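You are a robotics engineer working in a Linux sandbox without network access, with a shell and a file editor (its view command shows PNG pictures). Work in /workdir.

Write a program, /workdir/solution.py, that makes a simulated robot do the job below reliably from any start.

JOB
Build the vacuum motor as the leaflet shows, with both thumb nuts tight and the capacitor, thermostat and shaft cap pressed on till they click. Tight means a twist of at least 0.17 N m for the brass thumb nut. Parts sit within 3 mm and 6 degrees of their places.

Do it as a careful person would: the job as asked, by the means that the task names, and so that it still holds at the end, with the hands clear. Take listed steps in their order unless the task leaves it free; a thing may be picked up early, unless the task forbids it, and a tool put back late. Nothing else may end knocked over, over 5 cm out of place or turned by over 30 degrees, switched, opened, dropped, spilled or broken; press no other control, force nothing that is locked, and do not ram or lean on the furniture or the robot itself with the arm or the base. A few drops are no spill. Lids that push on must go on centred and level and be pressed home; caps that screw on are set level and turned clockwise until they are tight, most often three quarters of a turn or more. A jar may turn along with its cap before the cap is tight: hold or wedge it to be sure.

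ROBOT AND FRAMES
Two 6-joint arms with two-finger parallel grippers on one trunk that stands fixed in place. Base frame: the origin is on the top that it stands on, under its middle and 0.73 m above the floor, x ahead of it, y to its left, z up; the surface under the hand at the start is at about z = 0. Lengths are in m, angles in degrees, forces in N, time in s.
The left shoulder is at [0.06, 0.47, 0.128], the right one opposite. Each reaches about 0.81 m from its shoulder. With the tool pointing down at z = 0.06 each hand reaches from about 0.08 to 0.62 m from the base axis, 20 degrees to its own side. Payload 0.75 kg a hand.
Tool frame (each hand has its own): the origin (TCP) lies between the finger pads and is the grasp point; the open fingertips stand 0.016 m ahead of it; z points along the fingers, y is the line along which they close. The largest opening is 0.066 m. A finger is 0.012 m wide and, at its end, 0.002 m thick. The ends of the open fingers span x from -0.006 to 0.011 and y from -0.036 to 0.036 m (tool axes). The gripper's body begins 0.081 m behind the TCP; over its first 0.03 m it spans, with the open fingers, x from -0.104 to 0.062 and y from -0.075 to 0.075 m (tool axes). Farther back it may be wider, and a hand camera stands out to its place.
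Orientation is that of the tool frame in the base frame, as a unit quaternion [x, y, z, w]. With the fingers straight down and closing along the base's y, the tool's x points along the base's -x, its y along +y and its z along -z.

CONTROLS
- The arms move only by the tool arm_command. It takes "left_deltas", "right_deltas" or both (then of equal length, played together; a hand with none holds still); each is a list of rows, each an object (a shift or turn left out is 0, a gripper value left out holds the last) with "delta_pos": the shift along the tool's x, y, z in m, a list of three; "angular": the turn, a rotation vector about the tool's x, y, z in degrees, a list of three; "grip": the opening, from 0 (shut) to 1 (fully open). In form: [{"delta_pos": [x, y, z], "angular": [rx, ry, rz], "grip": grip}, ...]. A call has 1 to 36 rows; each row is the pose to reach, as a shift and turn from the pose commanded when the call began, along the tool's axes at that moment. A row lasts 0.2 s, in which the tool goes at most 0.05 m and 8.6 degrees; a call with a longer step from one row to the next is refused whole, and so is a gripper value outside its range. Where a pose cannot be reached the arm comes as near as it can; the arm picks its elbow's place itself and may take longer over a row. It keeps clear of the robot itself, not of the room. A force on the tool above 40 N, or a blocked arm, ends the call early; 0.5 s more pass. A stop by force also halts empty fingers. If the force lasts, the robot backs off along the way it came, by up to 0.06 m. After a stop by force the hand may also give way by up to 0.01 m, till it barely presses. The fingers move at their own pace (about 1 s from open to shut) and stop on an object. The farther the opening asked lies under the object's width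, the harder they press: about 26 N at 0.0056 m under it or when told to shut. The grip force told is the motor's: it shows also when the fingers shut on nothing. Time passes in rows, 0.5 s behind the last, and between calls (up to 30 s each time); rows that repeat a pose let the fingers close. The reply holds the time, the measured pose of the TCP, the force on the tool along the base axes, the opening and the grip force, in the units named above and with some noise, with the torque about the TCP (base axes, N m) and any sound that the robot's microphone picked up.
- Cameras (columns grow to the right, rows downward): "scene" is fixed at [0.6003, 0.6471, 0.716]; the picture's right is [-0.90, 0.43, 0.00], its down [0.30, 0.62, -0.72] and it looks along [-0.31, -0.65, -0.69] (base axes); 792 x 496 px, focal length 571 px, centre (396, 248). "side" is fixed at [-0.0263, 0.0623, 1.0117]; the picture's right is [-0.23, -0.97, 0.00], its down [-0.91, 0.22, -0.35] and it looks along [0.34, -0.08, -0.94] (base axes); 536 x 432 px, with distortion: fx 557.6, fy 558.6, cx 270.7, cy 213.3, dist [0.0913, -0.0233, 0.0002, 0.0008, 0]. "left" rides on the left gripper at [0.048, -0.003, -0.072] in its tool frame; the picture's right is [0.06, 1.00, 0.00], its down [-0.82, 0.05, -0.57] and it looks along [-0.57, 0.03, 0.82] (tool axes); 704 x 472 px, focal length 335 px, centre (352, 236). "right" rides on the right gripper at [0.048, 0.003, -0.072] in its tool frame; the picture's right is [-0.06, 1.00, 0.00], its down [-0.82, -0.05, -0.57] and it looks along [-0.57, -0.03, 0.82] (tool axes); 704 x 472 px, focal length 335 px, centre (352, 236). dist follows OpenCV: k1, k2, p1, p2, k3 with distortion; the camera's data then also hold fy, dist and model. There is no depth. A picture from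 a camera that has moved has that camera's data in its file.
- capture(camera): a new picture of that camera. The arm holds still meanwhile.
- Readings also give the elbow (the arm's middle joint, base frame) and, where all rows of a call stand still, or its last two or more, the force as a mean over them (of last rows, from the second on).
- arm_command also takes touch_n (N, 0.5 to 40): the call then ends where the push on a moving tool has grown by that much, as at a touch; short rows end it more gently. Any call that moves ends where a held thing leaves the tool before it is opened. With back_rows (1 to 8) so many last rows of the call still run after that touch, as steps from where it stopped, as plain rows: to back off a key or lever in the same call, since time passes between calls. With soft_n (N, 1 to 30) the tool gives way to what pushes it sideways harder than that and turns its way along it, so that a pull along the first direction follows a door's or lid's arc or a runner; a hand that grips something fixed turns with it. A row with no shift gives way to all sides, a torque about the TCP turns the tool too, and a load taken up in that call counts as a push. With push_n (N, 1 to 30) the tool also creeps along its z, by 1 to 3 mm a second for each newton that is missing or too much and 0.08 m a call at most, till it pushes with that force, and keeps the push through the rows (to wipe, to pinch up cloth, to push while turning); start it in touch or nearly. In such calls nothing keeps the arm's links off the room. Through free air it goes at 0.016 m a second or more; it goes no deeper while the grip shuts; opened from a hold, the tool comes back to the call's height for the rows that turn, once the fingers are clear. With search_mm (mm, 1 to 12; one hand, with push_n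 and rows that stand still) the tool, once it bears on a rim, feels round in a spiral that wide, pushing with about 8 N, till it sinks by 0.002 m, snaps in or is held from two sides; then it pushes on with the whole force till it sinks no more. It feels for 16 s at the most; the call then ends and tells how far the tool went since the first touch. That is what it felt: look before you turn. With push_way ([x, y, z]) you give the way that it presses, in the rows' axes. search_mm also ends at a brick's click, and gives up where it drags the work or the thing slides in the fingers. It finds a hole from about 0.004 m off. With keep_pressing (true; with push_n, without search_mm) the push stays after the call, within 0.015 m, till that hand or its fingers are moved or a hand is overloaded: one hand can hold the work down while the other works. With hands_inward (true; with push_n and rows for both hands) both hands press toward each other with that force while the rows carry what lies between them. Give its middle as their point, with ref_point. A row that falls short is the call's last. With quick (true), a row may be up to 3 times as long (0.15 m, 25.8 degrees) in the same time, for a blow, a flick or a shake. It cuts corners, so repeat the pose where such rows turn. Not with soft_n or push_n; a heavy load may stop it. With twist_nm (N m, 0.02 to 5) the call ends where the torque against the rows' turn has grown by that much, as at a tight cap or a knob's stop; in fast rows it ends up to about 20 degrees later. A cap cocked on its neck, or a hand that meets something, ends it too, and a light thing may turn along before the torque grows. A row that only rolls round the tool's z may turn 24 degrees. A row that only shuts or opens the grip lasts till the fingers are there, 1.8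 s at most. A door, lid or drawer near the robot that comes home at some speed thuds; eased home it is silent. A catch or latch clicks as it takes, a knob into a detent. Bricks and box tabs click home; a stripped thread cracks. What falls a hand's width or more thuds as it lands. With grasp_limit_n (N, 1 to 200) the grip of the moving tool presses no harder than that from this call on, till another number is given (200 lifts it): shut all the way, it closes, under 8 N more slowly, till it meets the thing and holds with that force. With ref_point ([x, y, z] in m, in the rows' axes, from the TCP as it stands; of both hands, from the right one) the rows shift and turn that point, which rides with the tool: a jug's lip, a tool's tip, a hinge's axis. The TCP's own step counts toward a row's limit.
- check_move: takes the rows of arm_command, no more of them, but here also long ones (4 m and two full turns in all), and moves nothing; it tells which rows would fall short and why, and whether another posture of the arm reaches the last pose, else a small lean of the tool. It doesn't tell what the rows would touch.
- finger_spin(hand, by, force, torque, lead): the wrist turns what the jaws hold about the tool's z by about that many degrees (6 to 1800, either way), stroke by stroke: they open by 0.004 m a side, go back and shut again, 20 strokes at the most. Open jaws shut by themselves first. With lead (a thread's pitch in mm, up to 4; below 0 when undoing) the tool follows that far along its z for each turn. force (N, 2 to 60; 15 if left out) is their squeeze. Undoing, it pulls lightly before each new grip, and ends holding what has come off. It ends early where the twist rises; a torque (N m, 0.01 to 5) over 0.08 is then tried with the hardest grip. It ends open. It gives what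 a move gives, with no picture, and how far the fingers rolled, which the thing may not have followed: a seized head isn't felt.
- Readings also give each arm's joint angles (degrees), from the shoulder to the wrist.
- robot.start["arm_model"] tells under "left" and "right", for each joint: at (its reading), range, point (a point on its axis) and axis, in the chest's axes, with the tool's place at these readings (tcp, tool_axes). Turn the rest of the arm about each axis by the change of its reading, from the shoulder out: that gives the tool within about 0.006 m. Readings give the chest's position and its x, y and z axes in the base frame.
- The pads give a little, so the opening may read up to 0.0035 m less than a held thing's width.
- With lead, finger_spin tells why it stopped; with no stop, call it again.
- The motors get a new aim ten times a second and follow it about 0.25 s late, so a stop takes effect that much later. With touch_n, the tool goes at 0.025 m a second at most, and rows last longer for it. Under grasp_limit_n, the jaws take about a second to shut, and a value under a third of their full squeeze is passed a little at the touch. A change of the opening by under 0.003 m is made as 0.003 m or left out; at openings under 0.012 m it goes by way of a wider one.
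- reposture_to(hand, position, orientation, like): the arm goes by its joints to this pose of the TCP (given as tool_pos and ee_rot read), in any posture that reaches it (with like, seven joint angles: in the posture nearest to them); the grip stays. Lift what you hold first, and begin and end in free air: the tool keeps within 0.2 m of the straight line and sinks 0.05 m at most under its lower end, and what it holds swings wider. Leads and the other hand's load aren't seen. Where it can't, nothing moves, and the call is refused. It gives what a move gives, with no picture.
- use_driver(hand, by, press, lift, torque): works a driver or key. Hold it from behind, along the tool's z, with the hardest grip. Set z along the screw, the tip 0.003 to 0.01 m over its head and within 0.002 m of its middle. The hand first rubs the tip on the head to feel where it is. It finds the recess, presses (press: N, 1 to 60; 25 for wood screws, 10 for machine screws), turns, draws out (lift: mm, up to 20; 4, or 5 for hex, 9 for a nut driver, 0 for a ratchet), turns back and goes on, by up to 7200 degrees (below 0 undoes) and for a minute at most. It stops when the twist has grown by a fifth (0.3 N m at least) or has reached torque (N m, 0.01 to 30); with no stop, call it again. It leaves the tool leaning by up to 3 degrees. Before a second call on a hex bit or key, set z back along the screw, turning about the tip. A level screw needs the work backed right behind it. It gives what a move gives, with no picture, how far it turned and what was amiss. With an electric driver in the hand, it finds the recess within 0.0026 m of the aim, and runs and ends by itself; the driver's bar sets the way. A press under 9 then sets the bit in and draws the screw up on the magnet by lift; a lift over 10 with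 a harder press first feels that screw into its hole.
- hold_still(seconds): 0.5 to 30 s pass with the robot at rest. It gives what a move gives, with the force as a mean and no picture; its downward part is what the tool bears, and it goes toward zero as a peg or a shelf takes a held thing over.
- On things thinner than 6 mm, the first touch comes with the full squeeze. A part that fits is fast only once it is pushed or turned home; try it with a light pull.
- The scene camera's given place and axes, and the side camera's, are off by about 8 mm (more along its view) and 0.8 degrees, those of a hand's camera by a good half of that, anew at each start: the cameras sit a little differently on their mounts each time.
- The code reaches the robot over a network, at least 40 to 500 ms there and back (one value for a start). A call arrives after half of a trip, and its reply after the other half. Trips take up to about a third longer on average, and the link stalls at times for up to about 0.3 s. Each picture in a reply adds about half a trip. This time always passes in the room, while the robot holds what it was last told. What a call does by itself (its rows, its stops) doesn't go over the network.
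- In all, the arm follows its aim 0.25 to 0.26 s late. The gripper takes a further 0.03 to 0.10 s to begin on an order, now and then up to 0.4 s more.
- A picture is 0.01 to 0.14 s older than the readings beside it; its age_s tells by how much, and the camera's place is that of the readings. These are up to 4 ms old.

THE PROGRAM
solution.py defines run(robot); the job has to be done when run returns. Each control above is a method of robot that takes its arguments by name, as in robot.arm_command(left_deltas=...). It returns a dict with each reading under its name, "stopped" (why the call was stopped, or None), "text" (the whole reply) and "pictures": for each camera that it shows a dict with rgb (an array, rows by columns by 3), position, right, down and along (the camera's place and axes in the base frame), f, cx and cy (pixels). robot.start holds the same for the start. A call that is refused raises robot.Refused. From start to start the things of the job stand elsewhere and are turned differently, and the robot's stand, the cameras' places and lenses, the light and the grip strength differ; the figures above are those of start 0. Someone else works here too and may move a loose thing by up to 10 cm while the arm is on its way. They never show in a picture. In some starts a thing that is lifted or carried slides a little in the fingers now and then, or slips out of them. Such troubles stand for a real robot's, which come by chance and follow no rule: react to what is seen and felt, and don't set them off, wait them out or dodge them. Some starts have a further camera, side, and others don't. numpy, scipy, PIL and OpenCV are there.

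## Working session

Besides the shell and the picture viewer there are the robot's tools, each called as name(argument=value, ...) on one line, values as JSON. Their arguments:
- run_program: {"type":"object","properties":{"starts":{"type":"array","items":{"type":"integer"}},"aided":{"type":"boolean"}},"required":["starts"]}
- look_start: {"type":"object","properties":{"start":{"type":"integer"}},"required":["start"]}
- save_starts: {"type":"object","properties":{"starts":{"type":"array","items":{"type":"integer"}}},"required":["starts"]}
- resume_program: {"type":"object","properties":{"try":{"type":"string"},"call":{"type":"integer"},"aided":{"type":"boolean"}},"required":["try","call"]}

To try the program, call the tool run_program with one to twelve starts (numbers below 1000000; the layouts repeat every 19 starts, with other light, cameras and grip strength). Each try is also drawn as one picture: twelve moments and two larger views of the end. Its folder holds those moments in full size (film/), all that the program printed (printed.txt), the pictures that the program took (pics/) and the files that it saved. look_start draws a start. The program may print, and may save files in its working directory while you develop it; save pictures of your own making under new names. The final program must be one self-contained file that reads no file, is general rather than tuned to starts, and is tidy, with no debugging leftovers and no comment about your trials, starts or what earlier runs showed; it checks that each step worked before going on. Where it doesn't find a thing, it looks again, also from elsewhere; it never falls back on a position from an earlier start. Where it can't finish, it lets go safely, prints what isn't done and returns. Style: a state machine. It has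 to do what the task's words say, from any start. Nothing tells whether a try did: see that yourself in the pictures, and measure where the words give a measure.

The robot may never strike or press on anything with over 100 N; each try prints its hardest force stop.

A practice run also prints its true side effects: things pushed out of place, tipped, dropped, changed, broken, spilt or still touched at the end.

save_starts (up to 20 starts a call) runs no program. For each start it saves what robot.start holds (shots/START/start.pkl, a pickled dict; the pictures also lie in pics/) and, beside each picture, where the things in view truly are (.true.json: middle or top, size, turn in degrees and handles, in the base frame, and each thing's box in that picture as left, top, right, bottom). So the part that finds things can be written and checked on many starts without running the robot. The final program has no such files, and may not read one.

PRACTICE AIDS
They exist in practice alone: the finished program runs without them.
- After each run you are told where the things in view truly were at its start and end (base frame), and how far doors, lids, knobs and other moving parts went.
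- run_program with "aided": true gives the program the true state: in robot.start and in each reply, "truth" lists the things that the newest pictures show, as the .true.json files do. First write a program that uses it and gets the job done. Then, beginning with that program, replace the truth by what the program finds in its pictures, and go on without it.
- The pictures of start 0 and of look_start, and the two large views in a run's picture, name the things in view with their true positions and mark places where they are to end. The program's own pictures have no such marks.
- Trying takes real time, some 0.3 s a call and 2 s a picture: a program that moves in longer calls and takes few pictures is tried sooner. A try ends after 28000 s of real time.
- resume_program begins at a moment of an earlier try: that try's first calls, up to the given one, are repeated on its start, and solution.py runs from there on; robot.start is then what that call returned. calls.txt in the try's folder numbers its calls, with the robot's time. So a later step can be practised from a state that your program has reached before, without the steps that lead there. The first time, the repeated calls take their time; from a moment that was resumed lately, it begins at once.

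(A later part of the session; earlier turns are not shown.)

```bash
cd /workdir && cat build.sh exp.py && wc -l src/* harness.py && cat src/90_job.py
```

```text
#!/bin/bash
# build.sh [extra files]: concatenates src and extras into solution.py
cd /workdir; cat src/*.py "$@" > solution.py; python3 -m py_compile solution.py && wc -l solution.py
def STOP(job,name): return name=='choose' and len(job.todo)<=len(STEPS)-6
    86 src/10_geom.py
   226 src/20_shape.py
    66 src/30_parts.py
    60 src/35_kinds.py
   211 src/40_see.py
   250 src/50_arm.py
   143 src/60_scene.py
   305 src/65_spot.py
   146 src/70_plan.py
    35 src/75_steps.py
   117 src/80_track.py
   228 src/90_job.py
   115 harness.py
  1988 total


# ---------------------------------------------------------------- the job

SURVEY = [(0.24, 0.42, 0.22, -10), (0.37, 0.40, 0.22, -5), (0.37, 0.22, 0.235, 3), (0.33, 0.07, 0.235, 7),
          (0.22, 0.05, 0.235, 0), (0.12, 0.07, 0.23, 0), (0.11, 0.24, 0.22, -5), (0.24, 0.24, 0.225, -10)]
HOUSING_VIEWS = [(0.28, 12, 0, 0), (0.25, 22, 0, 85), (0.25, 28, 50, 0), (0.34, 42, 0, 0), (0.25, 28, -50, 0),
                 (0.25, 22, 0, -85), (0.23, 32, 0, -150)]


class Job:
    """The state machine: each state is a method that returns the next one."""

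    def __init__(self, robot):
        self.robot = robot
        self.arms = [Arm(robot, name) for name in ("left", "right")]
        self.scene = Scene(self.arms)
        self.todo = list(STEPS)
        self.thing = self.goal = self.move = self.carry = self.seat = None
        self.gates = []

    def run(self, state):
        while state:
            state = state()

    @property
    def step(self):
        return self.todo[0]

    def go(self, arm, tool, opening=OPENING):
        """Takes a hand, with what it holds, through free air to a pose; returns False if there is no way."""
        carry = self.carry if self.carry and self.carry.arm is arm else None
        load = carry and (carry.kind.shape, carry.held)
        legs = self.scene.route(arm, tool, carry.grasp.width if carry else max(opening, arm.width), load)
        for leg in legs or ():
            if not arm.follow(leg, 0.03 if carry else 0.04, None if carry else opening):
                raise Trouble("the arm was stopped on its way")
        return legs is not None

    def park(self, arm):
        home = pose(tool_axes(0, 0), (0.25, arm.side * 0.42, 0.25))
        if np.linalg.norm(gap(arm.tool, home)[:3]) > 0.03 and not self.go(arm, home):
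            raise Trouble("there is no way to the resting place")

    def tour(self, arm):
        return [arm.look() for x, y, z, lean in SURVEY if self.go(arm, pose(tool_axes(lean, 0), (x, arm.side * y, z)))]

    def watch(self):
        """Looks at the held part and its goal with both hands."""
        self.carry.drift(0.3)
        self.carry.loosen(0.3, 1)
        for arm in (self.carry.arm, self.scene.other(self.carry.arm)):
            self.carry.watch(arm.look(), tries=9)

    def stock(self):
        return {kind: sum(step.kind is kind for step in self.todo) if kind.grips else 1 for kind in KINDS.values()}

    # ------------------------------------------------------------ states

    def survey(self):
        """Looks over the bench with both hands, and learns the arms' errors from views of the housing."""
        scene, overview, close_ups = self.scene, [], []
        for arm in self.arms[::-1]:
            arm.follow([arm.joints_for(pose(tool_axes(10, -arm.side * 30), (0.28, arm.side * 0.3, 0.27)))])
            self.park(arm)
        for arm in self.arms:
            pictures = self.tour(arm)
            arm.find_fingers(pictures)
            overview += pictures
            deck = find_deck(overview, scene) if scene.housing is None else apply(scene.housing, DECK * MM * Z)
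            for distance, lean, aside, roll in HOUSING_VIEWS:
                tool = viewpoint(arm, deck, distance, tool_axes(lean, heading(deck - arm.shoulder) + arm.side * aside, arm.side * roll))
                if arm.reaches(tool) and self.go(arm, tool):
                    close_ups.append(arm.look())
                    if scene.housing is None:
                        scene.put_housing(sight_housing(close_ups[-1], scene, deck))
            self.park(arm)
        if len(scene.calibrate(close_ups)) < 6:
            raise Trouble("the housing was not found")
        scene.mat = find_mat(overview)
        scene.things = spot(overview, scene, self.stock())
        return self.choose

    def choose(self):
        """Picks the part for the next step and plans its next move."""
        if not self.todo:
            return None
        goal = apply(self.scene.housing @ self.step.place, np.zeros(3))
        things = [thing for thing in self.scene.things if thing.kind is self.step.kind]
        self.thing = min(things, key=lambda thing: np.linalg.norm(thing.centre - goal))
        return self.plan

    def plan(self):
        self.goal = self.step.site(self.scene, self.thing)
        self.move = next_move(self.scene, self.thing, self.goal)
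        if self.move is None:
            raise Trouble("no grasp was found")
        return self.approach

    def approach(self):
        """Hovers over the part and looks again; plans anew if it lies otherwise than was thought."""
        scene, move, thing = self.scene, self.move, self.thing
        self.park(scene.other(move.arm))
        if not self.go(move.arm, shift(z=move.source.rise) @ move.start @ move.grasp.frame):
            raise Trouble("there is no way to the part")
        picture = move.arm.look()
        seen = spot([picture], scene, {thing.kind: 1}, thing.centre, 0.02)
        if not seen:
            raise Trouble("the part is not where it was")
        self.thing = scene.things[scene.things.index(thing)] = sharpened(seen[0], with_odds(picture, scene))
        if thing.kind.shape is CAPACITOR:
            mark = print_on_top(picture, inverse(picture.camera) @ self.thing.frame)
            if mark + 0.02 * self.thing.frame[:3, 2] @ thing.frame[:3, 2] < 0:
                self.thing.frame = self.thing.frame @ thing.kind.over
        start = thing.kind.nearest_twin(self.thing.frame, move.start)
        if np.linalg.norm(self.thing.centre - thing.centre) > 0.008 or np.linalg.norm(gap(start, move.start)[3:]) > 0.12:
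            return self.plan
        move.start = start
        return self.grasp

    def grasp(self):
        move, arm = self.move, self.move.arm
        tool = move.start @ move.grasp.frame
        up = unit(Z - tool[2, 1] * tool[:3, 1])
        arm.glide(shift(*up * 0.025) @ tool, grip=move.source.opening(move.grasp))
        arm.glide(shift(*up * 0.008) @ tool, pace=0.008)
        arm.glide(tool, pace=0.005, free=False)
        arm.relax()
        arm.grip(0)
        self.scene.things.remove(self.thing)
        self.carry = Carry(self.scene, move)
        arm.glide(shift(z=0.035) @ tool, pace=0.01)
        if not self.carry.measure(arm.look(), "part", slide=20, tries=18):
            raise Trouble("the part is not in the fingers")
        return self.bring if move.target is self.goal else self.put_down

    def put_down(self):
        """Leaves the part where it can be taken with a better grasp."""
        move, carry, arm = self.move, self.carry, self.move.arm
        if not self.go(arm, shift(z=0.03) @ move.end @ move.grasp.frame):
            raise Trouble("there is no way to the resting place")
        carry.loosen(0.5, 2)
        carry.measure(arm.look(), "part", tries=6)
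        tool = carry.tool_for(move.end)
        arm.glide(shift(z=0.008) @ tool, pace=0.01)
        arm.glide(shift(z=-0.004) @ tool, pace=0.004, free=False)
        arm.relax()
        self.thing = Thing(carry.kind, carry.part)
        self.scene.things.append(self.thing)
        self.let_go(move.target.opening(move.grasp), move.target.rise)
        return self.plan

    def let_go(self, opening, rise):
        arm, self.carry = self.carry.arm, None
        arm.grip(opening)
        arm.glide(shift(z=rise) @ arm.tool, pace=0.015)

    def bring(self):
        """Holds the part over its place, and the other hand's camera beside it."""
        scene, move, carry, step = self.scene, self.move, self.carry, self.step
        arm, helper = move.arm, scene.other(move.arm)
        self.seat, self.gates = shift(z=-step.drop) @ inverse(scene.housing) @ move.end, list(step.gates)
        height, mate = self.gates[0]
        carry.aim_at(shift(z=height) @ self.seat, mate)
        if not self.go(arm, shift(z=0.012) @ carry.goal @ move.grasp.frame):
            raise Trouble("there is no way to the motor")
        carry.loosen(0.7, 2)
        lowest = shift(z=-0.012 - height) @ arm.tool
        obstacles = np.vstack([scene.obstacles(), arm.cloud(), arm.cloud(lowest), apply(carry.part, carry.kind.shape.cloud)])
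        blockers = hand_at(arm.tool, move.grasp.width) + [(shape, scene.housing @ seat) for shape, seat in scene.built]
        target = apply(carry.goal, post(0, 0, 0.008, 0.002, 0.015))
        views = lookout(scene, helper, target, blockers, obstacles, [target.mean(0) - (arm.tool @ arm.mount)[:3, 3]])
        if not any(self.go(helper, tool) for tool in views[:5]):
            raise Trouble("the other hand finds no view")
        return self.insert

    def insert(self):
        """Takes the part through its next gate."""
        carry, arm = self.carry, self.carry.arm
        height, mate = self.gates[0]
        carry.aim_at(shift(z=height) @ self.seat, mate)
        self.watch()
        arm.glide(carry.tool_at(0.010), pace=0.008)
        self.watch()
        for attempt in range(14):
            aside = 0.0005 * math.sqrt(attempt) * about(Z, 137.5 * attempt)[:2, 0]
            arm.glide(carry.tool_at(0.004, aside), pace=0.004)
            arm.glide(carry.tool_at(-0.004, aside), pace=0.003, free=False)
            if carry.offset[2, 3] < -0.002:
                del self.gates[0]
                return self.insert if self.gates else self.lower
            arm.glide(carry.tool_at(0.010, aside), pace=0.008, free=False)
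            if attempt % 3 == 2:
                self.watch()
        raise Trouble("the part does not go in")

    def lower(self):
        """Takes the part down to its seat."""
        carry, arm, depth = self.carry, self.carry.arm, self.step.gates[-1][0]
        aside = carry.offset[:2, 3]
        if self.step.ending == "screw":
            return self.screw
        arm.glide(carry.tool_at(-depth - 0.002, aside), pace=0.005, free=False)
        if self.step.ending == "click":
            for force in (12, 17, 22, 27, 32):
                if arm.sounds[-1:] not in (["snap"], ["click"]):
                    arm.press(carry.tool_at(-depth, carry.offset[:2, 3]), force)
        arm.relax()
        return self.release

    def screw(self):
        return None

    def release(self):
        """Lets go and checks that the part sits in its place."""
        scene, step, arm = self.scene, self.step, self.carry.arm
        self.let_go(self.goal.opening(self.move.grasp), self.goal.rise)
        scene.built.append((step.kind.shape, self.seat))
        for each in self.arms:
            each.sounds.clear()
            scene.find_housing(each.look(), stir=2, tries=9)
        del self.todo[0]
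        return self.choose


def run(robot):
    job = Job(robot)
    job.run(job.survey)
```

```bash
cd /workdir && cat src/75_steps.py src/80_track.py
```

```text
# ---------------------------------------------------------------- the leaflet

class Step:
    """A part goes to a place on the housing.

    On its way down something has to enter at each gate: a height above the place, and the part that it meets there.
    """

    def __init__(self, name, place, gates, yaw=0, ending="rest", leans=(-50, 50), drop=0):
        self.kind, self.ending, self.leans = KINDS[name], ending, leans
        self.place = pose(about(Z, yaw), np.array(place) * MM)
        self.gates, self.drop = [(height * MM, mate) for height, mate in gates], drop * MM

    def site(self, scene, thing):
        return Site(scene, self.kind, scene.housing @ shift(z=self.drop) @ self.place, scene.obstacles([thing]),
                    self.gates[0][0] + 0.012, 0.007, 0.0005, self.leans)


STEPS = [
    Step("thermostat", (27, -41.8, DECK), [(5.5, HOUSING)], ending="click", leans=(-30, 30)),
    Step("capacitor", (-26, -40.9, DECK), [(5.7, HOUSING)], ending="click", leans=(-30, 30)),
    Step("bearing", (0, 0, DECK), [(4.6, HOUSING)], drop=2),
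    *[Step("steel spacer", (s * STUD, 0, DECK), [(114, HOUSING)]) for s in SIDES],
    Step("field coil", (0, 0, 69.5), [(82, HOUSING)]),
    Step("armature", (0, 0, 33.8), [(71, COIL), (22, HOUSING)], leans=(-56, 56)),
    Step("brush plate", (0, 0, 99), [(80, ARMATURE), (59, HOUSING), (26, HOUSING)]),
    *[Step("brush", (0, s * PIN, 119), [(14, PLATE)], yaw=90 - 90 * s) for s in SIDES],
    *[Step("nylon spacer", (s * STUD, 0, 119), [(39, HOUSING)]) for s in SIDES],
    Step("end bracket", (0, 0, 137.6), [(56, ARMATURE), (20.4, HOUSING)]),
    *[Step("thumb nut", (s * STUD, 0, 143.3), [(14.7, HOUSING)], ending="screw", leans=(0, 0)) for s in SIDES],
    Step("bearing", (0, 0, 143.3), [(50.5, ARMATURE), (4.7, BRACKET)], drop=2),
    Step("fan", (0, 0, 155.1), [(38.7, ARMATURE)]),
    Step("shaft cap", (0, 0, 183.8), [(10, ARMATURE)], ending="click", leans=(-30, 30))]


# ---------------------------------------------------------------- following a held part

def sight_noise(frame):
    """How far a good fit may be off: little across the line of sight, more along it."""
    distance = np.linalg.norm(frame[:3, 3])
    return variance(np.array([0.6, 0.6, 6]) * distance, 0.3, swing(Z, frame[:3, 3]))


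class Carry:
    """A part in the fingers, and where its goal lies as the arm that holds it reckons.

    The unknowns are four poses: the part's in the hand, that of the goal on a perfect motor,
    that of the other hand's camera, and the play of the member that the part meets at the goal.
    """

    def __init__(self, scene, move):
        self.scene, self.arm, self.kind, self.grasp = scene, move.arm, move.source.kind, move.grasp
        self.held, self.spot, self.eye, self.play = inverse(move.grasp.frame), scene.housing, np.eye(4), np.eye(4)
        self.held[:3, 3] += apply(inverse(self.arm.tool) @ move.start @ move.grasp.frame, TIP) * [1, 0, 1] - TIP
        self.place, self.members, self.mate = np.eye(4), [], None
        self.doubt = np.zeros((24, 24))
        self.loosen(2.0, 4.0)

    @property
    def part(self):
        return self.arm.tool @ self.held

    @property
    def goal(self):
        return self.spot @ self.play

    @property
    def offset(self):
        """The part's pose as seen from its goal."""
        return inverse(self.goal) @ self.part

    def loosen(self, slide, swivel):
        """Allows for the part having slid and swivelled between the pads."""
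        pinch = TIP - 0.004 * Z - self.held[:3, 3]
        self.doubt[:6, :6] += variance(np.array([1, 0.15, 1]) * slide, np.array([0.3, 1, 0.3]) * swivel, pivot=pinch)

    def drift(self, millimetres):
        """Allows for the housing having been pushed, and for the arm not having moved quite as it read."""
        self.doubt[6:12, 6:12] += variance(millimetres, 0.3 * millimetres)

    def aim_at(self, place, mate):
        """Takes a place on the housing as the goal."""
        self.spot, self.place, self.play, self.mate = self.spot @ inverse(self.place) @ place, place, np.eye(4), mate
        self.members = [(shape, inverse(place) @ seat) for shape, seat in self.scene.built]
        self.doubt[6:], self.doubt[:, 6:] = 0, 0
        self.doubt[6:12, 6:12] = variance(3, 1)
        if mate is ARMATURE:
            self.doubt[18:, 18:] = variance(0.4, (1.2, 1.2, 0.01), pivot=(0.05 - place[2, 3]) * Z)
        elif mate is not HOUSING:
            self.doubt[18:, 18:] = variance(0.5, (0.2, 0.2, 0.7), pivot=inverse(place)[:3, 3] * [1, 1, 0])

    def measure(self, picture, body, least=0.4, **options):
        """Fits the "part", the "motor" or the "mate" in a picture and learns from that; returns the fit if it is good."""
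        tool, own = self.arm.tool, picture.arm is self.arm

        def predict(change, body=body):
            held, spot, eye, play = (nudge(*pair) for pair in zip((self.held, self.spot, self.eye, self.play), change.reshape(4, 6)))
            return inverse(tool @ self.arm.mount if own else eye) @ {"part": tool @ held, "motor": spot, "mate": spot @ play}[body]

        pieces = [("part", self.kind.shape, np.eye(4))] + [
            ("mate" if shape is self.mate and shape is not HOUSING else "motor", shape, seat) for shape, seat in self.members]
        frames = {name: predict(np.zeros(24), name) for name in ("part", "motor", "mate")}
        members = [(shape, seat) for name, shape, seat in pieces if name == body]
        screens = [(shape, frames[name] @ seat) for name, shape, seat in pieces if name != body]
        screens += [] if own else hand_at(frames["part"] @ inverse(self.held), self.grasp.width)
        found, change, doubt = fit_and_learn(picture, members, predict, self.doubt, sight_noise, screens=screens, **options)
        if found.score < least or found.shown < 0.15:
            return None
        self.held, self.spot, self.eye, self.play = (
            nudge(*pair) for pair in zip((self.held, self.spot, self.eye, self.play), change.reshape(4, 6)))
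        self.doubt = doubt
        return found

    def watch(self, picture, **options):
        """Learns from a picture of either hand; returns the fits of the motor and of the part."""
        if picture.arm is not self.arm:
            self.eye = self.spot @ inverse(self.scene.housing @ self.place) @ picture.camera
            self.doubt[12:18], self.doubt[:, 12:18] = 0, 0
            self.doubt[12:18, 12:18] = variance(4, 1)
        motor = self.measure(picture, "motor", **options)
        if self.mate is not HOUSING:
            self.measure(picture, "mate", **options)
        return motor, self.measure(picture, "part", **options)

    def tool_for(self, frame):
        """The tool pose that brings the part to a pose, with the least turn if the part is round."""
        if not self.kind.period:
            frame = pose(swing(self.part[:3, 2], frame[:3, 2]) @ self.part[:3, :3], frame[:3, 3])
        return frame @ inverse(self.held)

    def tool_at(self, height, aside=(0, 0)):
        """The tool pose that holds the part upright at a height above the goal."""
        return self.tool_for(self.spot @ pose(about(Z, heading(self.play[:3, 0])), self.play[:3, 3] + [*aside, height]))


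def lookout(scene, arm, target, blockers, obstacles, unlike=()):
    """Tool poses from which the arm's camera has a free view of some points, the best first.

    blockers are (shape, pose) bodies that may hide them; unlike are lines of sight that are known already.
    """
    middle, options = target.mean(0), []
    for distance, lean, aside in itertools.product((0.17, 0.2, 0.24), (20, 35, 48), range(-60, 61, 20)):
        tool = viewpoint(arm, middle, distance, tool_axes(lean, heading(middle - arm.shoulder) + aside))
        joints = arm.joints_for(tool)
        if arm.spare(joints) > 2 and min(scene.clearance(tool, OPENING, obstacles)) > 0.02:
            to_camera, line = inverse(tool @ arm.mount), tool[:3, :3] @ SIGHT
            covered = hidden(apply(to_camera, target), [(shape, to_camera @ frame) for shape, frame in blockers]).mean()
            likeness = max([(unit(line[:2]) @ unit(known[:2])) ** 2 for known in unlike], default=0)
            options.append((2 * covered + likeness + 5 * distance + abs(aside) / 150 + abs(lean - 40) / 60, tool))
    return [tool for _, tool in sorted(options, key=lambda option: option[0])]
```

```bash
cd /workdir && cat src/50_arm.py harness.py
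```

```text
# ---------------------------------------------------------------- the hand's shape, in its tool frame

OPENING = 0.066
TIP = np.array([2.5, 0, 17]) * MM
FINGER_SECTIONS = [(17.6, -2.5, 7.5, 0, 2), (-25, -17.5, 21, 4, 22), (-47, -27, 33, 6, 27), (-75, -17, 26, 8, 27)]


def corners(xs, ys, zs):
    return np.array([(x, y, z) for x in xs for y in ys for z in zs], float) * MM


FINGER = [Hull(np.vstack([corners((x0, x1), (y0, y1), [z]) for z, x0, x1, y0, y1 in FINGER_SECTIONS[i:i + 2]])) for i in range(3)]
WHOLE_FINGER = Hull(np.vstack([piece.points for piece in FINGER]))
BODY = [Hull(points) for points in (
    corners((-17, 26), (-77, 77), (-103, -73)), corners((25, 64), (-10, 10), (-92, -71)),
    corners((-36, 28), (-28, 28), (-150, -80)), corners((-36, 36), (-36, 36), (-265, -150)),
    np.vstack([corners([x], (-27, 27), [z]) for x, z in
               ((-98, -101), (-114, -130), (-70, -148), (-52, -116), (-30, -115), (-30, -140))]))]


def fingers_at(opening):
    """The pieces of both fingers, each with its place in the tool frame."""
    return [(piece, np.diag([1, side, 1, 1]) @ shift(y=opening / 2)) for piece in FINGER for side in SIDES]


def hand_at(tool, opening):
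    return [(piece, tool @ place) for piece, place in fingers_at(opening)] + [(piece, tool) for piece in BODY]


@functools.lru_cache(maxsize=64)
def hand_corners(opening):
    return np.vstack([apply(place, piece.points) for piece, place in fingers_at(opening)]), np.vstack([piece.points for piece in BODY])


def hand_distances(points, tool, opening):
    """How far the nearest of the points lie from the fingers and from the body of a hand at that pose."""
    x, y, z = local = tool[:3, :3].T @ (points - tool[:3, 3]).T
    low, high = (z < 0.04) & (abs(x) < 0.05) & (abs(y) < opening / 2 + 0.045), (z < -0.04) & (abs(y) < 0.11) & (x < 0.1)
    fingers = WHOLE_FINGER.distances(np.array([x[low], abs(y[low]) - opening / 2, z[low]])).min(initial=0.04)
    local = local[:, high]
    return np.array([fingers, min(piece.distances(local).min(initial=0.04) for piece in BODY)])


def finger_edges(opening):
    lines = []
    for side in SIDES:
        def at(x, y, z):
            return x, side * (opening / MM / 2 + y), z
        lines += [(at(-2.3, -0.3, 16), at(7.4, -0.3, 16)), (at(-2.3, -0.3, 16), at(-19.8, 4.6, -32.5)),
                  (at(7.4, 1.7, 16), at(14, 15.8, -16.5))]
    return Wire(*lines)


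def tool_axes(lean, towards, roll=0):
    """The fingers point down, leant towards a heading; with no roll the camera is under the hand."""
    return about(Z, towards) @ about(Y, 180 - lean) @ about(Z, roll)


# ---------------------------------------------------------------- the arms

class Trouble(Exception):
    """A step went wrong in a way that a new look may mend."""


class Arm:
    """One arm. Joint angles are in degrees as the motors read them; tool poses are true ones."""

    LOWEST = np.array([-165, -95, 25, -150, 14, -168.0])
    HIGHEST = np.array([165, 66, 168, 150, 121, 168.0])
    SAG = np.array([0, -0.85, -0.5, 0, 0.1, 0])
    FRICTION = np.array([0.19, 0.62, 0.48, 0.14, 0.24, 0.22])
    STIFFNESS = np.array([63, 250, 280, 43, 75, 9.0])
    ERROR_SPREAD = np.r_[0.9, 0.8, 0.9, 2.2, 1.6, 2.1, [0.45] * 6, 1.3, 0.7, 1.0, [0.3] * 3]
    MIDDLE = np.array([0, 0, 80, 0, 85, 0])

    def __init__(self, robot, name):
        self.robot, self.name = robot, name
        model = robot.start["arm_model"][name]
        points = np.array(model["point"])
        upper = points[3] - points[1]
        self.shoulder = np.round(points[1] + robot.start["chest position"], 3)
        self.side = np.sign(self.shoulder[1])
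        self.lengths = np.linalg.norm([upper, points[5] - points[3], model["tcp"] - points[5]], axis=1)
        self.bend = model["at"][3] - angle_between(upper, points[5] - points[3])
        self.errors, self.sounds = np.zeros(len(self.ERROR_SPREAD)), []
        self.read(robot.start)
        self.lose_aim()
        self.mount = self.nominal_mount = None

    def forward(self, joints):
        waist, shoulder, elbow, twist, pitch, roll = np.moveaxis(joints, -1, 0)
        base = about(Z, waist)
        fore = base @ about(Y, shoulder + elbow)
        axes = fore @ about(Z, twist) @ about(Y, pitch) @ about(Z, roll)
        links = np.stack([(base @ about(Y, shoulder + self.bend))[..., 2], fore[..., 2], axes[..., 2]], -1)
        return pose(axes, self.shoulder + links @ self.lengths)

    def backward(self, frames):
        """Joint angles for one pose or many; a pose beyond reach gives an elbow below its limit."""
        upper, fore, hand = self.lengths
        wrist = frames[..., :3, 3] - hand * frames[..., :3, 2] - self.shoulder
        reach = np.linalg.norm(wrist, axis=-1)
        waist, slant = np.arctan2(wrist[..., 1], wrist[..., 0]), np.arccos(wrist[..., 2] / reach)
        back = np.arccos(np.clip((upper ** 2 + reach ** 2 - fore ** 2) / (2 * upper * reach), -1, 1))
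        ahead = np.arccos(np.clip((fore ** 2 + reach ** 2 - upper ** 2) / (2 * fore * reach), -1, 1))
        arm = about(Z, np.degrees(waist)) @ about(Y, np.degrees(slant + ahead))
        rest = np.swapaxes(arm, -1, -2) @ frames[..., :3, :3]
        angles = [waist, slant - back, back + ahead, np.arctan2(rest[..., 1, 2], rest[..., 0, 2]),
                  np.arccos(np.clip(rest[..., 2, 2], -1, 1)), np.arctan2(rest[..., 2, 1], -rest[..., 2, 0])]
        return np.degrees(np.stack(angles, -1)) + [0, -self.bend, self.bend, 0, 0, 0]

    def spare(self, joints):
        """How many degrees the joints stay inside their limits."""
        return np.minimum(joints - self.LOWEST, self.HIGHEST - joints).min(-1)

    def tool_at(self, joints, errors=None):
        """The true pose: the joints' readings are off in zero and in scale, and the hand sits a little askew."""
        errors = self.errors if errors is None else errors
        true = joints + errors[:6] + errors[6:12] * np.radians(joints - self.MIDDLE)
        return self.forward(true) @ pose(turn(np.radians(errors[15:])), errors[12:15] * MM)

    def joints_for(self, tool, rounds=3):
        joints = self.backward(tool)
        for _ in range(rounds):
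            joints = self.backward(tool @ inverse(self.tool_at(joints)) @ self.forward(joints))
        return joints

    def reaches(self, tool, margin=0.0):
        return self.spare(self.joints_for(tool)) > margin

    @property
    def tool(self):
        return self.tool_at(self.joints)

    def cloud(self, tool=None):
        """Points on the hand and the forearm."""
        tool = self.tool if tool is None else tool
        waist, shoulder = self.joints_for(tool)[:2]
        elbow = self.shoulder + self.lengths[0] * (about(Z, waist) @ about(Y, shoulder + self.bend))[:, 2]
        wrist = tool[:3, 3] - self.lengths[2] * tool[:3, 2]
        forearm = apply(pose(swing(Z, elbow - wrist), wrist), post(0, 0, 0.04, 0, self.lengths[1]))
        return np.vstack([apply(place, piece.cloud) for piece, place in hand_at(tool, self.width)] + [forearm])

    def read(self, reply):
        axes = Rotation.from_quat(reply[f"{self.name}_ee_rot"]).as_matrix()
        self.joints = self.backward(pose(axes, reply[f"{self.name}_tool_pos"]))
        self.width = reply[f"{self.name}_width"]
        self.reply = reply
        self.sounds += re.findall("snap|click|pop", "".join(re.findall("heard:.*", reply["text"])))

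    def lose_aim(self):
        """After a stop the commanded pose is not known: it is taken to lie where the joints rest."""
        self.sag = self.SAG.copy()
        self.aim = self.joints + self.sag

    def send(self, aims, grip=None, **options):
        """Plays joint aims as rows; returns False if the call was cut short."""
        for first in range(0, len(aims), 36):
            back = inverse(self.forward(self.aim))
            rows = []
            for aim in aims[first:first + 36]:
                step = back @ self.forward(aim)
                rows.append({"delta_pos": step[:3, 3].tolist(), "angular": np.degrees(turn_vector(step[:3, :3])).tolist()})
                if grip is not None:
                    rows[-1]["grip"] = float(np.clip(grip / OPENING, 0, 1))
            self.read(self.robot.arm_command(**{f"{self.name}_deltas": rows}, **options))
            self.aim = aim
            if self.reply["stopped"] or "out of reach" in self.reply["text"]:
                self.lose_aim()
                return False
        return True

    def rows_between(self, start, end, pace):
        samples = [self.forward(start + share * (end - start)) for share in np.linspace(0, 1, 9)]
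        steps = np.array([gap(a, b) for a, b in zip(samples, samples[1:])])
        shifts, turns = (8 * np.linalg.norm(part, axis=1).max() for part in (steps[:, :3], steps[:, 3:]))
        count = math.ceil(max(shifts / pace, math.degrees(turns) / 7.8, abs(end - start).max() / 14, 1))
        return [start + (end - start) * (row + 1) / count for row in range(count)]

    def follow(self, path, pace=0.04, grip=None, free=True, **options):
        """Goes through joint readings, aiming past each by what sag and friction will hold back."""
        aims, aim, at = [], self.aim, self.joints
        for joints in path:
            way = np.clip((joints - at) / 0.1, -1, 1)
            lead = self.sag + way * self.FRICTION
            if abs(at + lead - aim).max() > 0.3:
                aims += self.rows_between(aim, at + lead, 0.04)
                aim = at + lead
            aims += self.rows_between(aim, joints + lead, pace)
            aim, at = joints + lead, joints
        whole = self.send(aims + [aim], grip, **options)
        if whole and free:
            self.sag = self.sag + 0.8 * (path[-1] - self.joints)
        return whole

    def line(self, goal):
        """Joint readings along the straight way to a pose."""
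        start = self.tool
        step = gap(start, goal)
        count = math.ceil(max(np.linalg.norm(step[:3]) / 0.015, np.linalg.norm(step[3:]) / 0.1, 1))
        path = [self.joints_for(nudge(start, step * (k + 1) / count)) for k in range(count)]
        if min(self.spare(joints) for joints in path) < -6 or abs(np.diff([self.joints] + path, axis=0)).max() > 40:
            raise Trouble("the way is out of reach")
        return path

    def glide(self, goal, **options):
        return self.follow(self.line(goal), **options)

    def press(self, goal, force, rows=4):
        """Aims at a pose, and beyond it by as much as makes the joints push straight down with a force."""
        joints = self.joints_for(goal)
        rates = np.array([gap(self.forward(joints), self.forward(joints + 0.01 * each))[2] for each in np.eye(6)]) / math.radians(0.01)
        aim = joints + self.sag - np.degrees(force * rates / self.STIFFNESS)
        return self.send(self.rows_between(self.aim, aim, 0.004) + [aim] * rows)

    def relax(self):
        """Stops pressing."""
        self.send(self.rows_between(self.aim, self.joints + self.sag, 0.02))

    def grip(self, opening, **options):
        self.send([self.aim], opening, **options)

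    def look(self):
        picture = Picture(self.robot.capture(camera=self.name)["pictures"][self.name], self)
        if self.mount is None:
            self.mount = self.nominal_mount = inverse(self.forward(self.joints)) @ picture.read
        picture.joints = self.joints = self.backward(picture.read @ inverse(self.nominal_mount))
        picture.width = self.width
        return self.mask_fingers(picture)

    def mask_fingers(self, picture):
        picture.free[:] = 1
        for piece, place in fingers_at(picture.width):
            pixels = picture.project(apply(inverse(self.mount) @ place, piece.points))
            cv2.fillConvexPoly(picture.free, cv2.convexHull(np.round(pixels).astype(np.int32)), 0)
        picture.free = cv2.erode(picture.free, np.ones((5, 5), np.uint8))
        return picture

    def find_fingers(self, pictures):
        """Finds how the camera sits on the hand from the fingers, which stay sharp in a blend of pictures."""
        blend = Picture({**pictures[0].data, "rgb": np.mean([picture.rgb for picture in pictures], 0)})
        fingers, expected = [(finger_edges(pictures[0].width), np.eye(4))], inverse(self.nominal_mount)
        found = max((fit(blend, fingers, expected, certainty((5, 5, 10), 0.4), slide=45, start=shift(z=depth * MM) @ expected)
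                     for depth in range(-21, 25, 3)), key=lambda found: found.score)
        self.mount = inverse(found.frame)
        for picture in pictures:
            self.mask_fingers(picture)
        return found.score




# ======== DEV HARNESS
import pickle, io, os, time, traceback, json
np.set_printoptions(precision=1, suppress=True, linewidth=200)
class Proxy:
    def __init__(s, r, n=0): s._r, s.n, s.t, s.start, s.Refused = r, n, 0, r.start, r.Refused
    def __getattr__(s, k):
        f = getattr(s._r, k)
        def call(**kw):
            s.n += 1; out = f(**kw); s.t = out.get('t', s.t); s.last = out
            odd = [l for l in out['text'].split('\n') if not re.match(r't:|left_|right_|chest |(left|right) joints allow', l)]
            if k != 'capture' and (out.get('stopped') or odd): LOG('  !', k, out.get('stopped'), odd)
            return out
        return call
def _shared():
    d = {}
    for k, v in list(globals().items()):
        if isinstance(v, (Shape, Hull)) or (isinstance(v, type) and k[0].isupper() and v.__module__ == Job.__module__): d['g:' + k] = v
    for k, v in KINDS.items(): d['k:' + k] = v
    for i, v in enumerate(STEPS): d[f's:{i}'] = v
    return d
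def _new(cls): return cls.__new__(cls)
def snapshot(obj, path):
    ids = {id(v): k for k, v in _shared().items()}; ids[id(_new)] = 'new'
    class P(pickle.Pickler):
        def persistent_id(s, o):
            if isinstance(o, Proxy): return 'robot'
            if isinstance(o, Picture): return 'none'
            return ids.get(id(o))
        def reducer_override(s, o):
            if id(type(o)) in ids and not isinstance(o, BaseException):
                st = dict(o.__dict__)
                if isinstance(o, Site): st.update(known={}, stances={})
                if isinstance(o, Arm): st['reply'] = {k: v for k, v in st['reply'].items() if k != 'pictures'}
                return _new, (type(o),), st
            return NotImplemented
    with open(path, 'wb') as f: P(f).dump(obj)
def unsnap(path, robot):
    d = {**_shared(), 'robot': robot, 'none': None, 'new': _new}
    class U(pickle.Unpickler):
        def persistent_load(s, k): return d[k]
    return U(open(path, 'rb')).load()
_log = []
def LOG(*a):
    with open('log.txt', 'a') as f: print(ROBOT.n, f'{ROBOT.t:.0f}s', *a, file=f)
def mm(v): return np.round(np.asarray(v) * 1e3, 1)
def show_pose(F): return f'{mm(F[:3,3])} {np.round(np.degrees(turn_vector(F[:3,:3])),1)}'
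def draw(picture, bodies, name):
    k = 2; im = cv2.resize(picture.rgb, None, fx=k, fy=k, interpolation=cv2.INTER_CUBIC)
    for j, (mem, fr, scr) in enumerate(bodies):
        P, T = visible_edges(picture, mem, fr, scr, limit=1500); uv = picture.project(apply(fr, P))
        for u, v in (uv[picture.in_view(uv)] + .5) * k - .5:
            cv2.circle(im, (int(round(u * 16)), int(round(v * 16))), 11, [(255, 0, 255), (0, 255, 255)][j % 2], -1, cv2.LINE_AA, 4)
    os.makedirs('dbg', exist_ok=True); cv2.imwrite(f'dbg/{name}.jpg', im[..., ::-1])
_fal = fit_and_learn; _drawn = [None, []]
def fit_and_learn(picture, members, predict, doubt, noise, **o):
    out = _fal(picture, members, predict, doubt, noise, **o)
    if len(doubt) < 30:
        if _drawn[0] is not picture: _drawn[:] = picture, []
        _drawn[1].append((members, out[0].frame, o.get('screens', ())))
        draw(picture, _drawn[1], f'{ROBOT.n:04d}_{picture.arm.name}')
        LOG(f'    fit {picture.arm.name[0]} n{len(members)} {out[0].score:.2f} shown {out[0].shown:.2f} d', mm(gap(predict(np.zeros(len(doubt))), out[0].frame)[:3]))
    return out
_sharp = sharpened
def sharpened(s, v):
    o = _sharp(s, v); draw(o.view, [([(o.kind.shape, np.eye(4))], inverse(o.view.camera) @ o.frame, ())], f'{ROBOT.n:04d}_{o.view.arm.name}')
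    LOG(f'    seen {o.kind.name} q{o.quality:.2f} at', mm(o.centre), 'was', mm(s.centre), f'tilt {angle_between(o.frame[:3,2],Z):.0f}'); return o
def wrap_state(name):
    f = getattr(Job, name)
    def g(self):
        os.makedirs('snap', exist_ok=True); snapshot((self, name), f'snap/{ROBOT.n}.pkl') if not os.path.exists(f'snap/{ROBOT.n}.pkl') else None
        LOG(name.upper(), self.todo[0].kind.name if self.todo else '', f'cpu{time.process_time():.0f}')
        if STOP(self, name): raise KeyboardInterrupt
        try: out = f(self)
        except Trouble as t: LOG('  TROUBLE', t); raise
        if name == 'plan' and self.move: mv = self.move; LOG('  move', mv.arm.name, 'lean', mv.grasp.lean, mv.grasp.grip, f'cost {mv.cost:.1f}', 'goal' if mv.target is self.goal else mm(mv.end[:3, 3]))
        return out
    g.__name__ = name; setattr(Job, name, g)
_glide, _press, _watch = Arm.glide, Arm.press, Job.watch
def state_of(a):
    r = a.reply; c = JOB.carry
    return (f"off {show_pose(c.offset)} " if c and c.members and c.arm is a else '') + f"F{r[a.name+'_contact_force']} M{r[a.name+'_moment']} w{a.width*1e3:.1f} {r['stopped'] or ''} {a.sounds or ''}"
def glide(a, goal, **o):
    out = _glide(a, goal, **o); g = gap(goal @ shift(*TIP), a.tool @ shift(*TIP))
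    LOG('   glide', a.name[0], 'miss', mm(g[:3]), np.degrees(g[3:]).round(1), state_of(a)); return out
def press(a, goal, force, **o):
    out = _press(a, goal, force, **o); LOG('   press', force, state_of(a)); return out
def watch(job):
    out = _watch(job); c = job.carry; LOG('  WATCH', show_pose(c.offset), 'play', show_pose(c.play), 'held', show_pose(c.grasp.frame @ c.held)); return out
_send = Arm.send
def send(a, aims, grip=None, **o):
    q0, a0, sag = a.joints.copy(), a.aim.copy(), a.sag.copy(); out = _send(a, aims, grip, **o); r = a.reply
    with open('sends.pkl', 'ab') as f: pickle.dump((ROBOT.n, a.name, q0, a0, np.array(aims), a.joints.copy(), sag, r[a.name + '_contact_force'], r[a.name + '_moment'], ROBOT.t, out), f)
    return out
Arm.send = send
Arm.glide, Arm.press, Job.watch = glide, press, watch
def STOP(job, name): return False
def PREP(job): pass
def run(robot):
    global ROBOT, JOB
    src = open('/workdir/src/90_job.py').read().split('--- states')[1]
    names = set(re.findall(r'def (\w+)\(self\):', src)) & (set(re.findall(r'self\.(\w+)\b(?!\()', open('/workdir/src/90_job.py').read())) | {'survey'})
    for name in names: wrap_state(name)
    try:
        if robot.start['t'] > 0.5:
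            d, n = open('/workdir/resume.txt').read().split(); ROBOT = Proxy(robot, int(n))
            job, state = unsnap(f'/workdir/runs/{d}/snap/{n}.pkl', ROBOT)
        else:
            ROBOT = Proxy(robot); job, state = Job(ROBOT), 'survey'
        JOB = job; PREP(job)
        job.run(getattr(job, state))
    except KeyboardInterrupt: pass
    except Exception: LOG(traceback.format_exc()); print(traceback.format_exc()[-400:])
    print('calls', ROBOT.n, 't', ROBOT.t)
```

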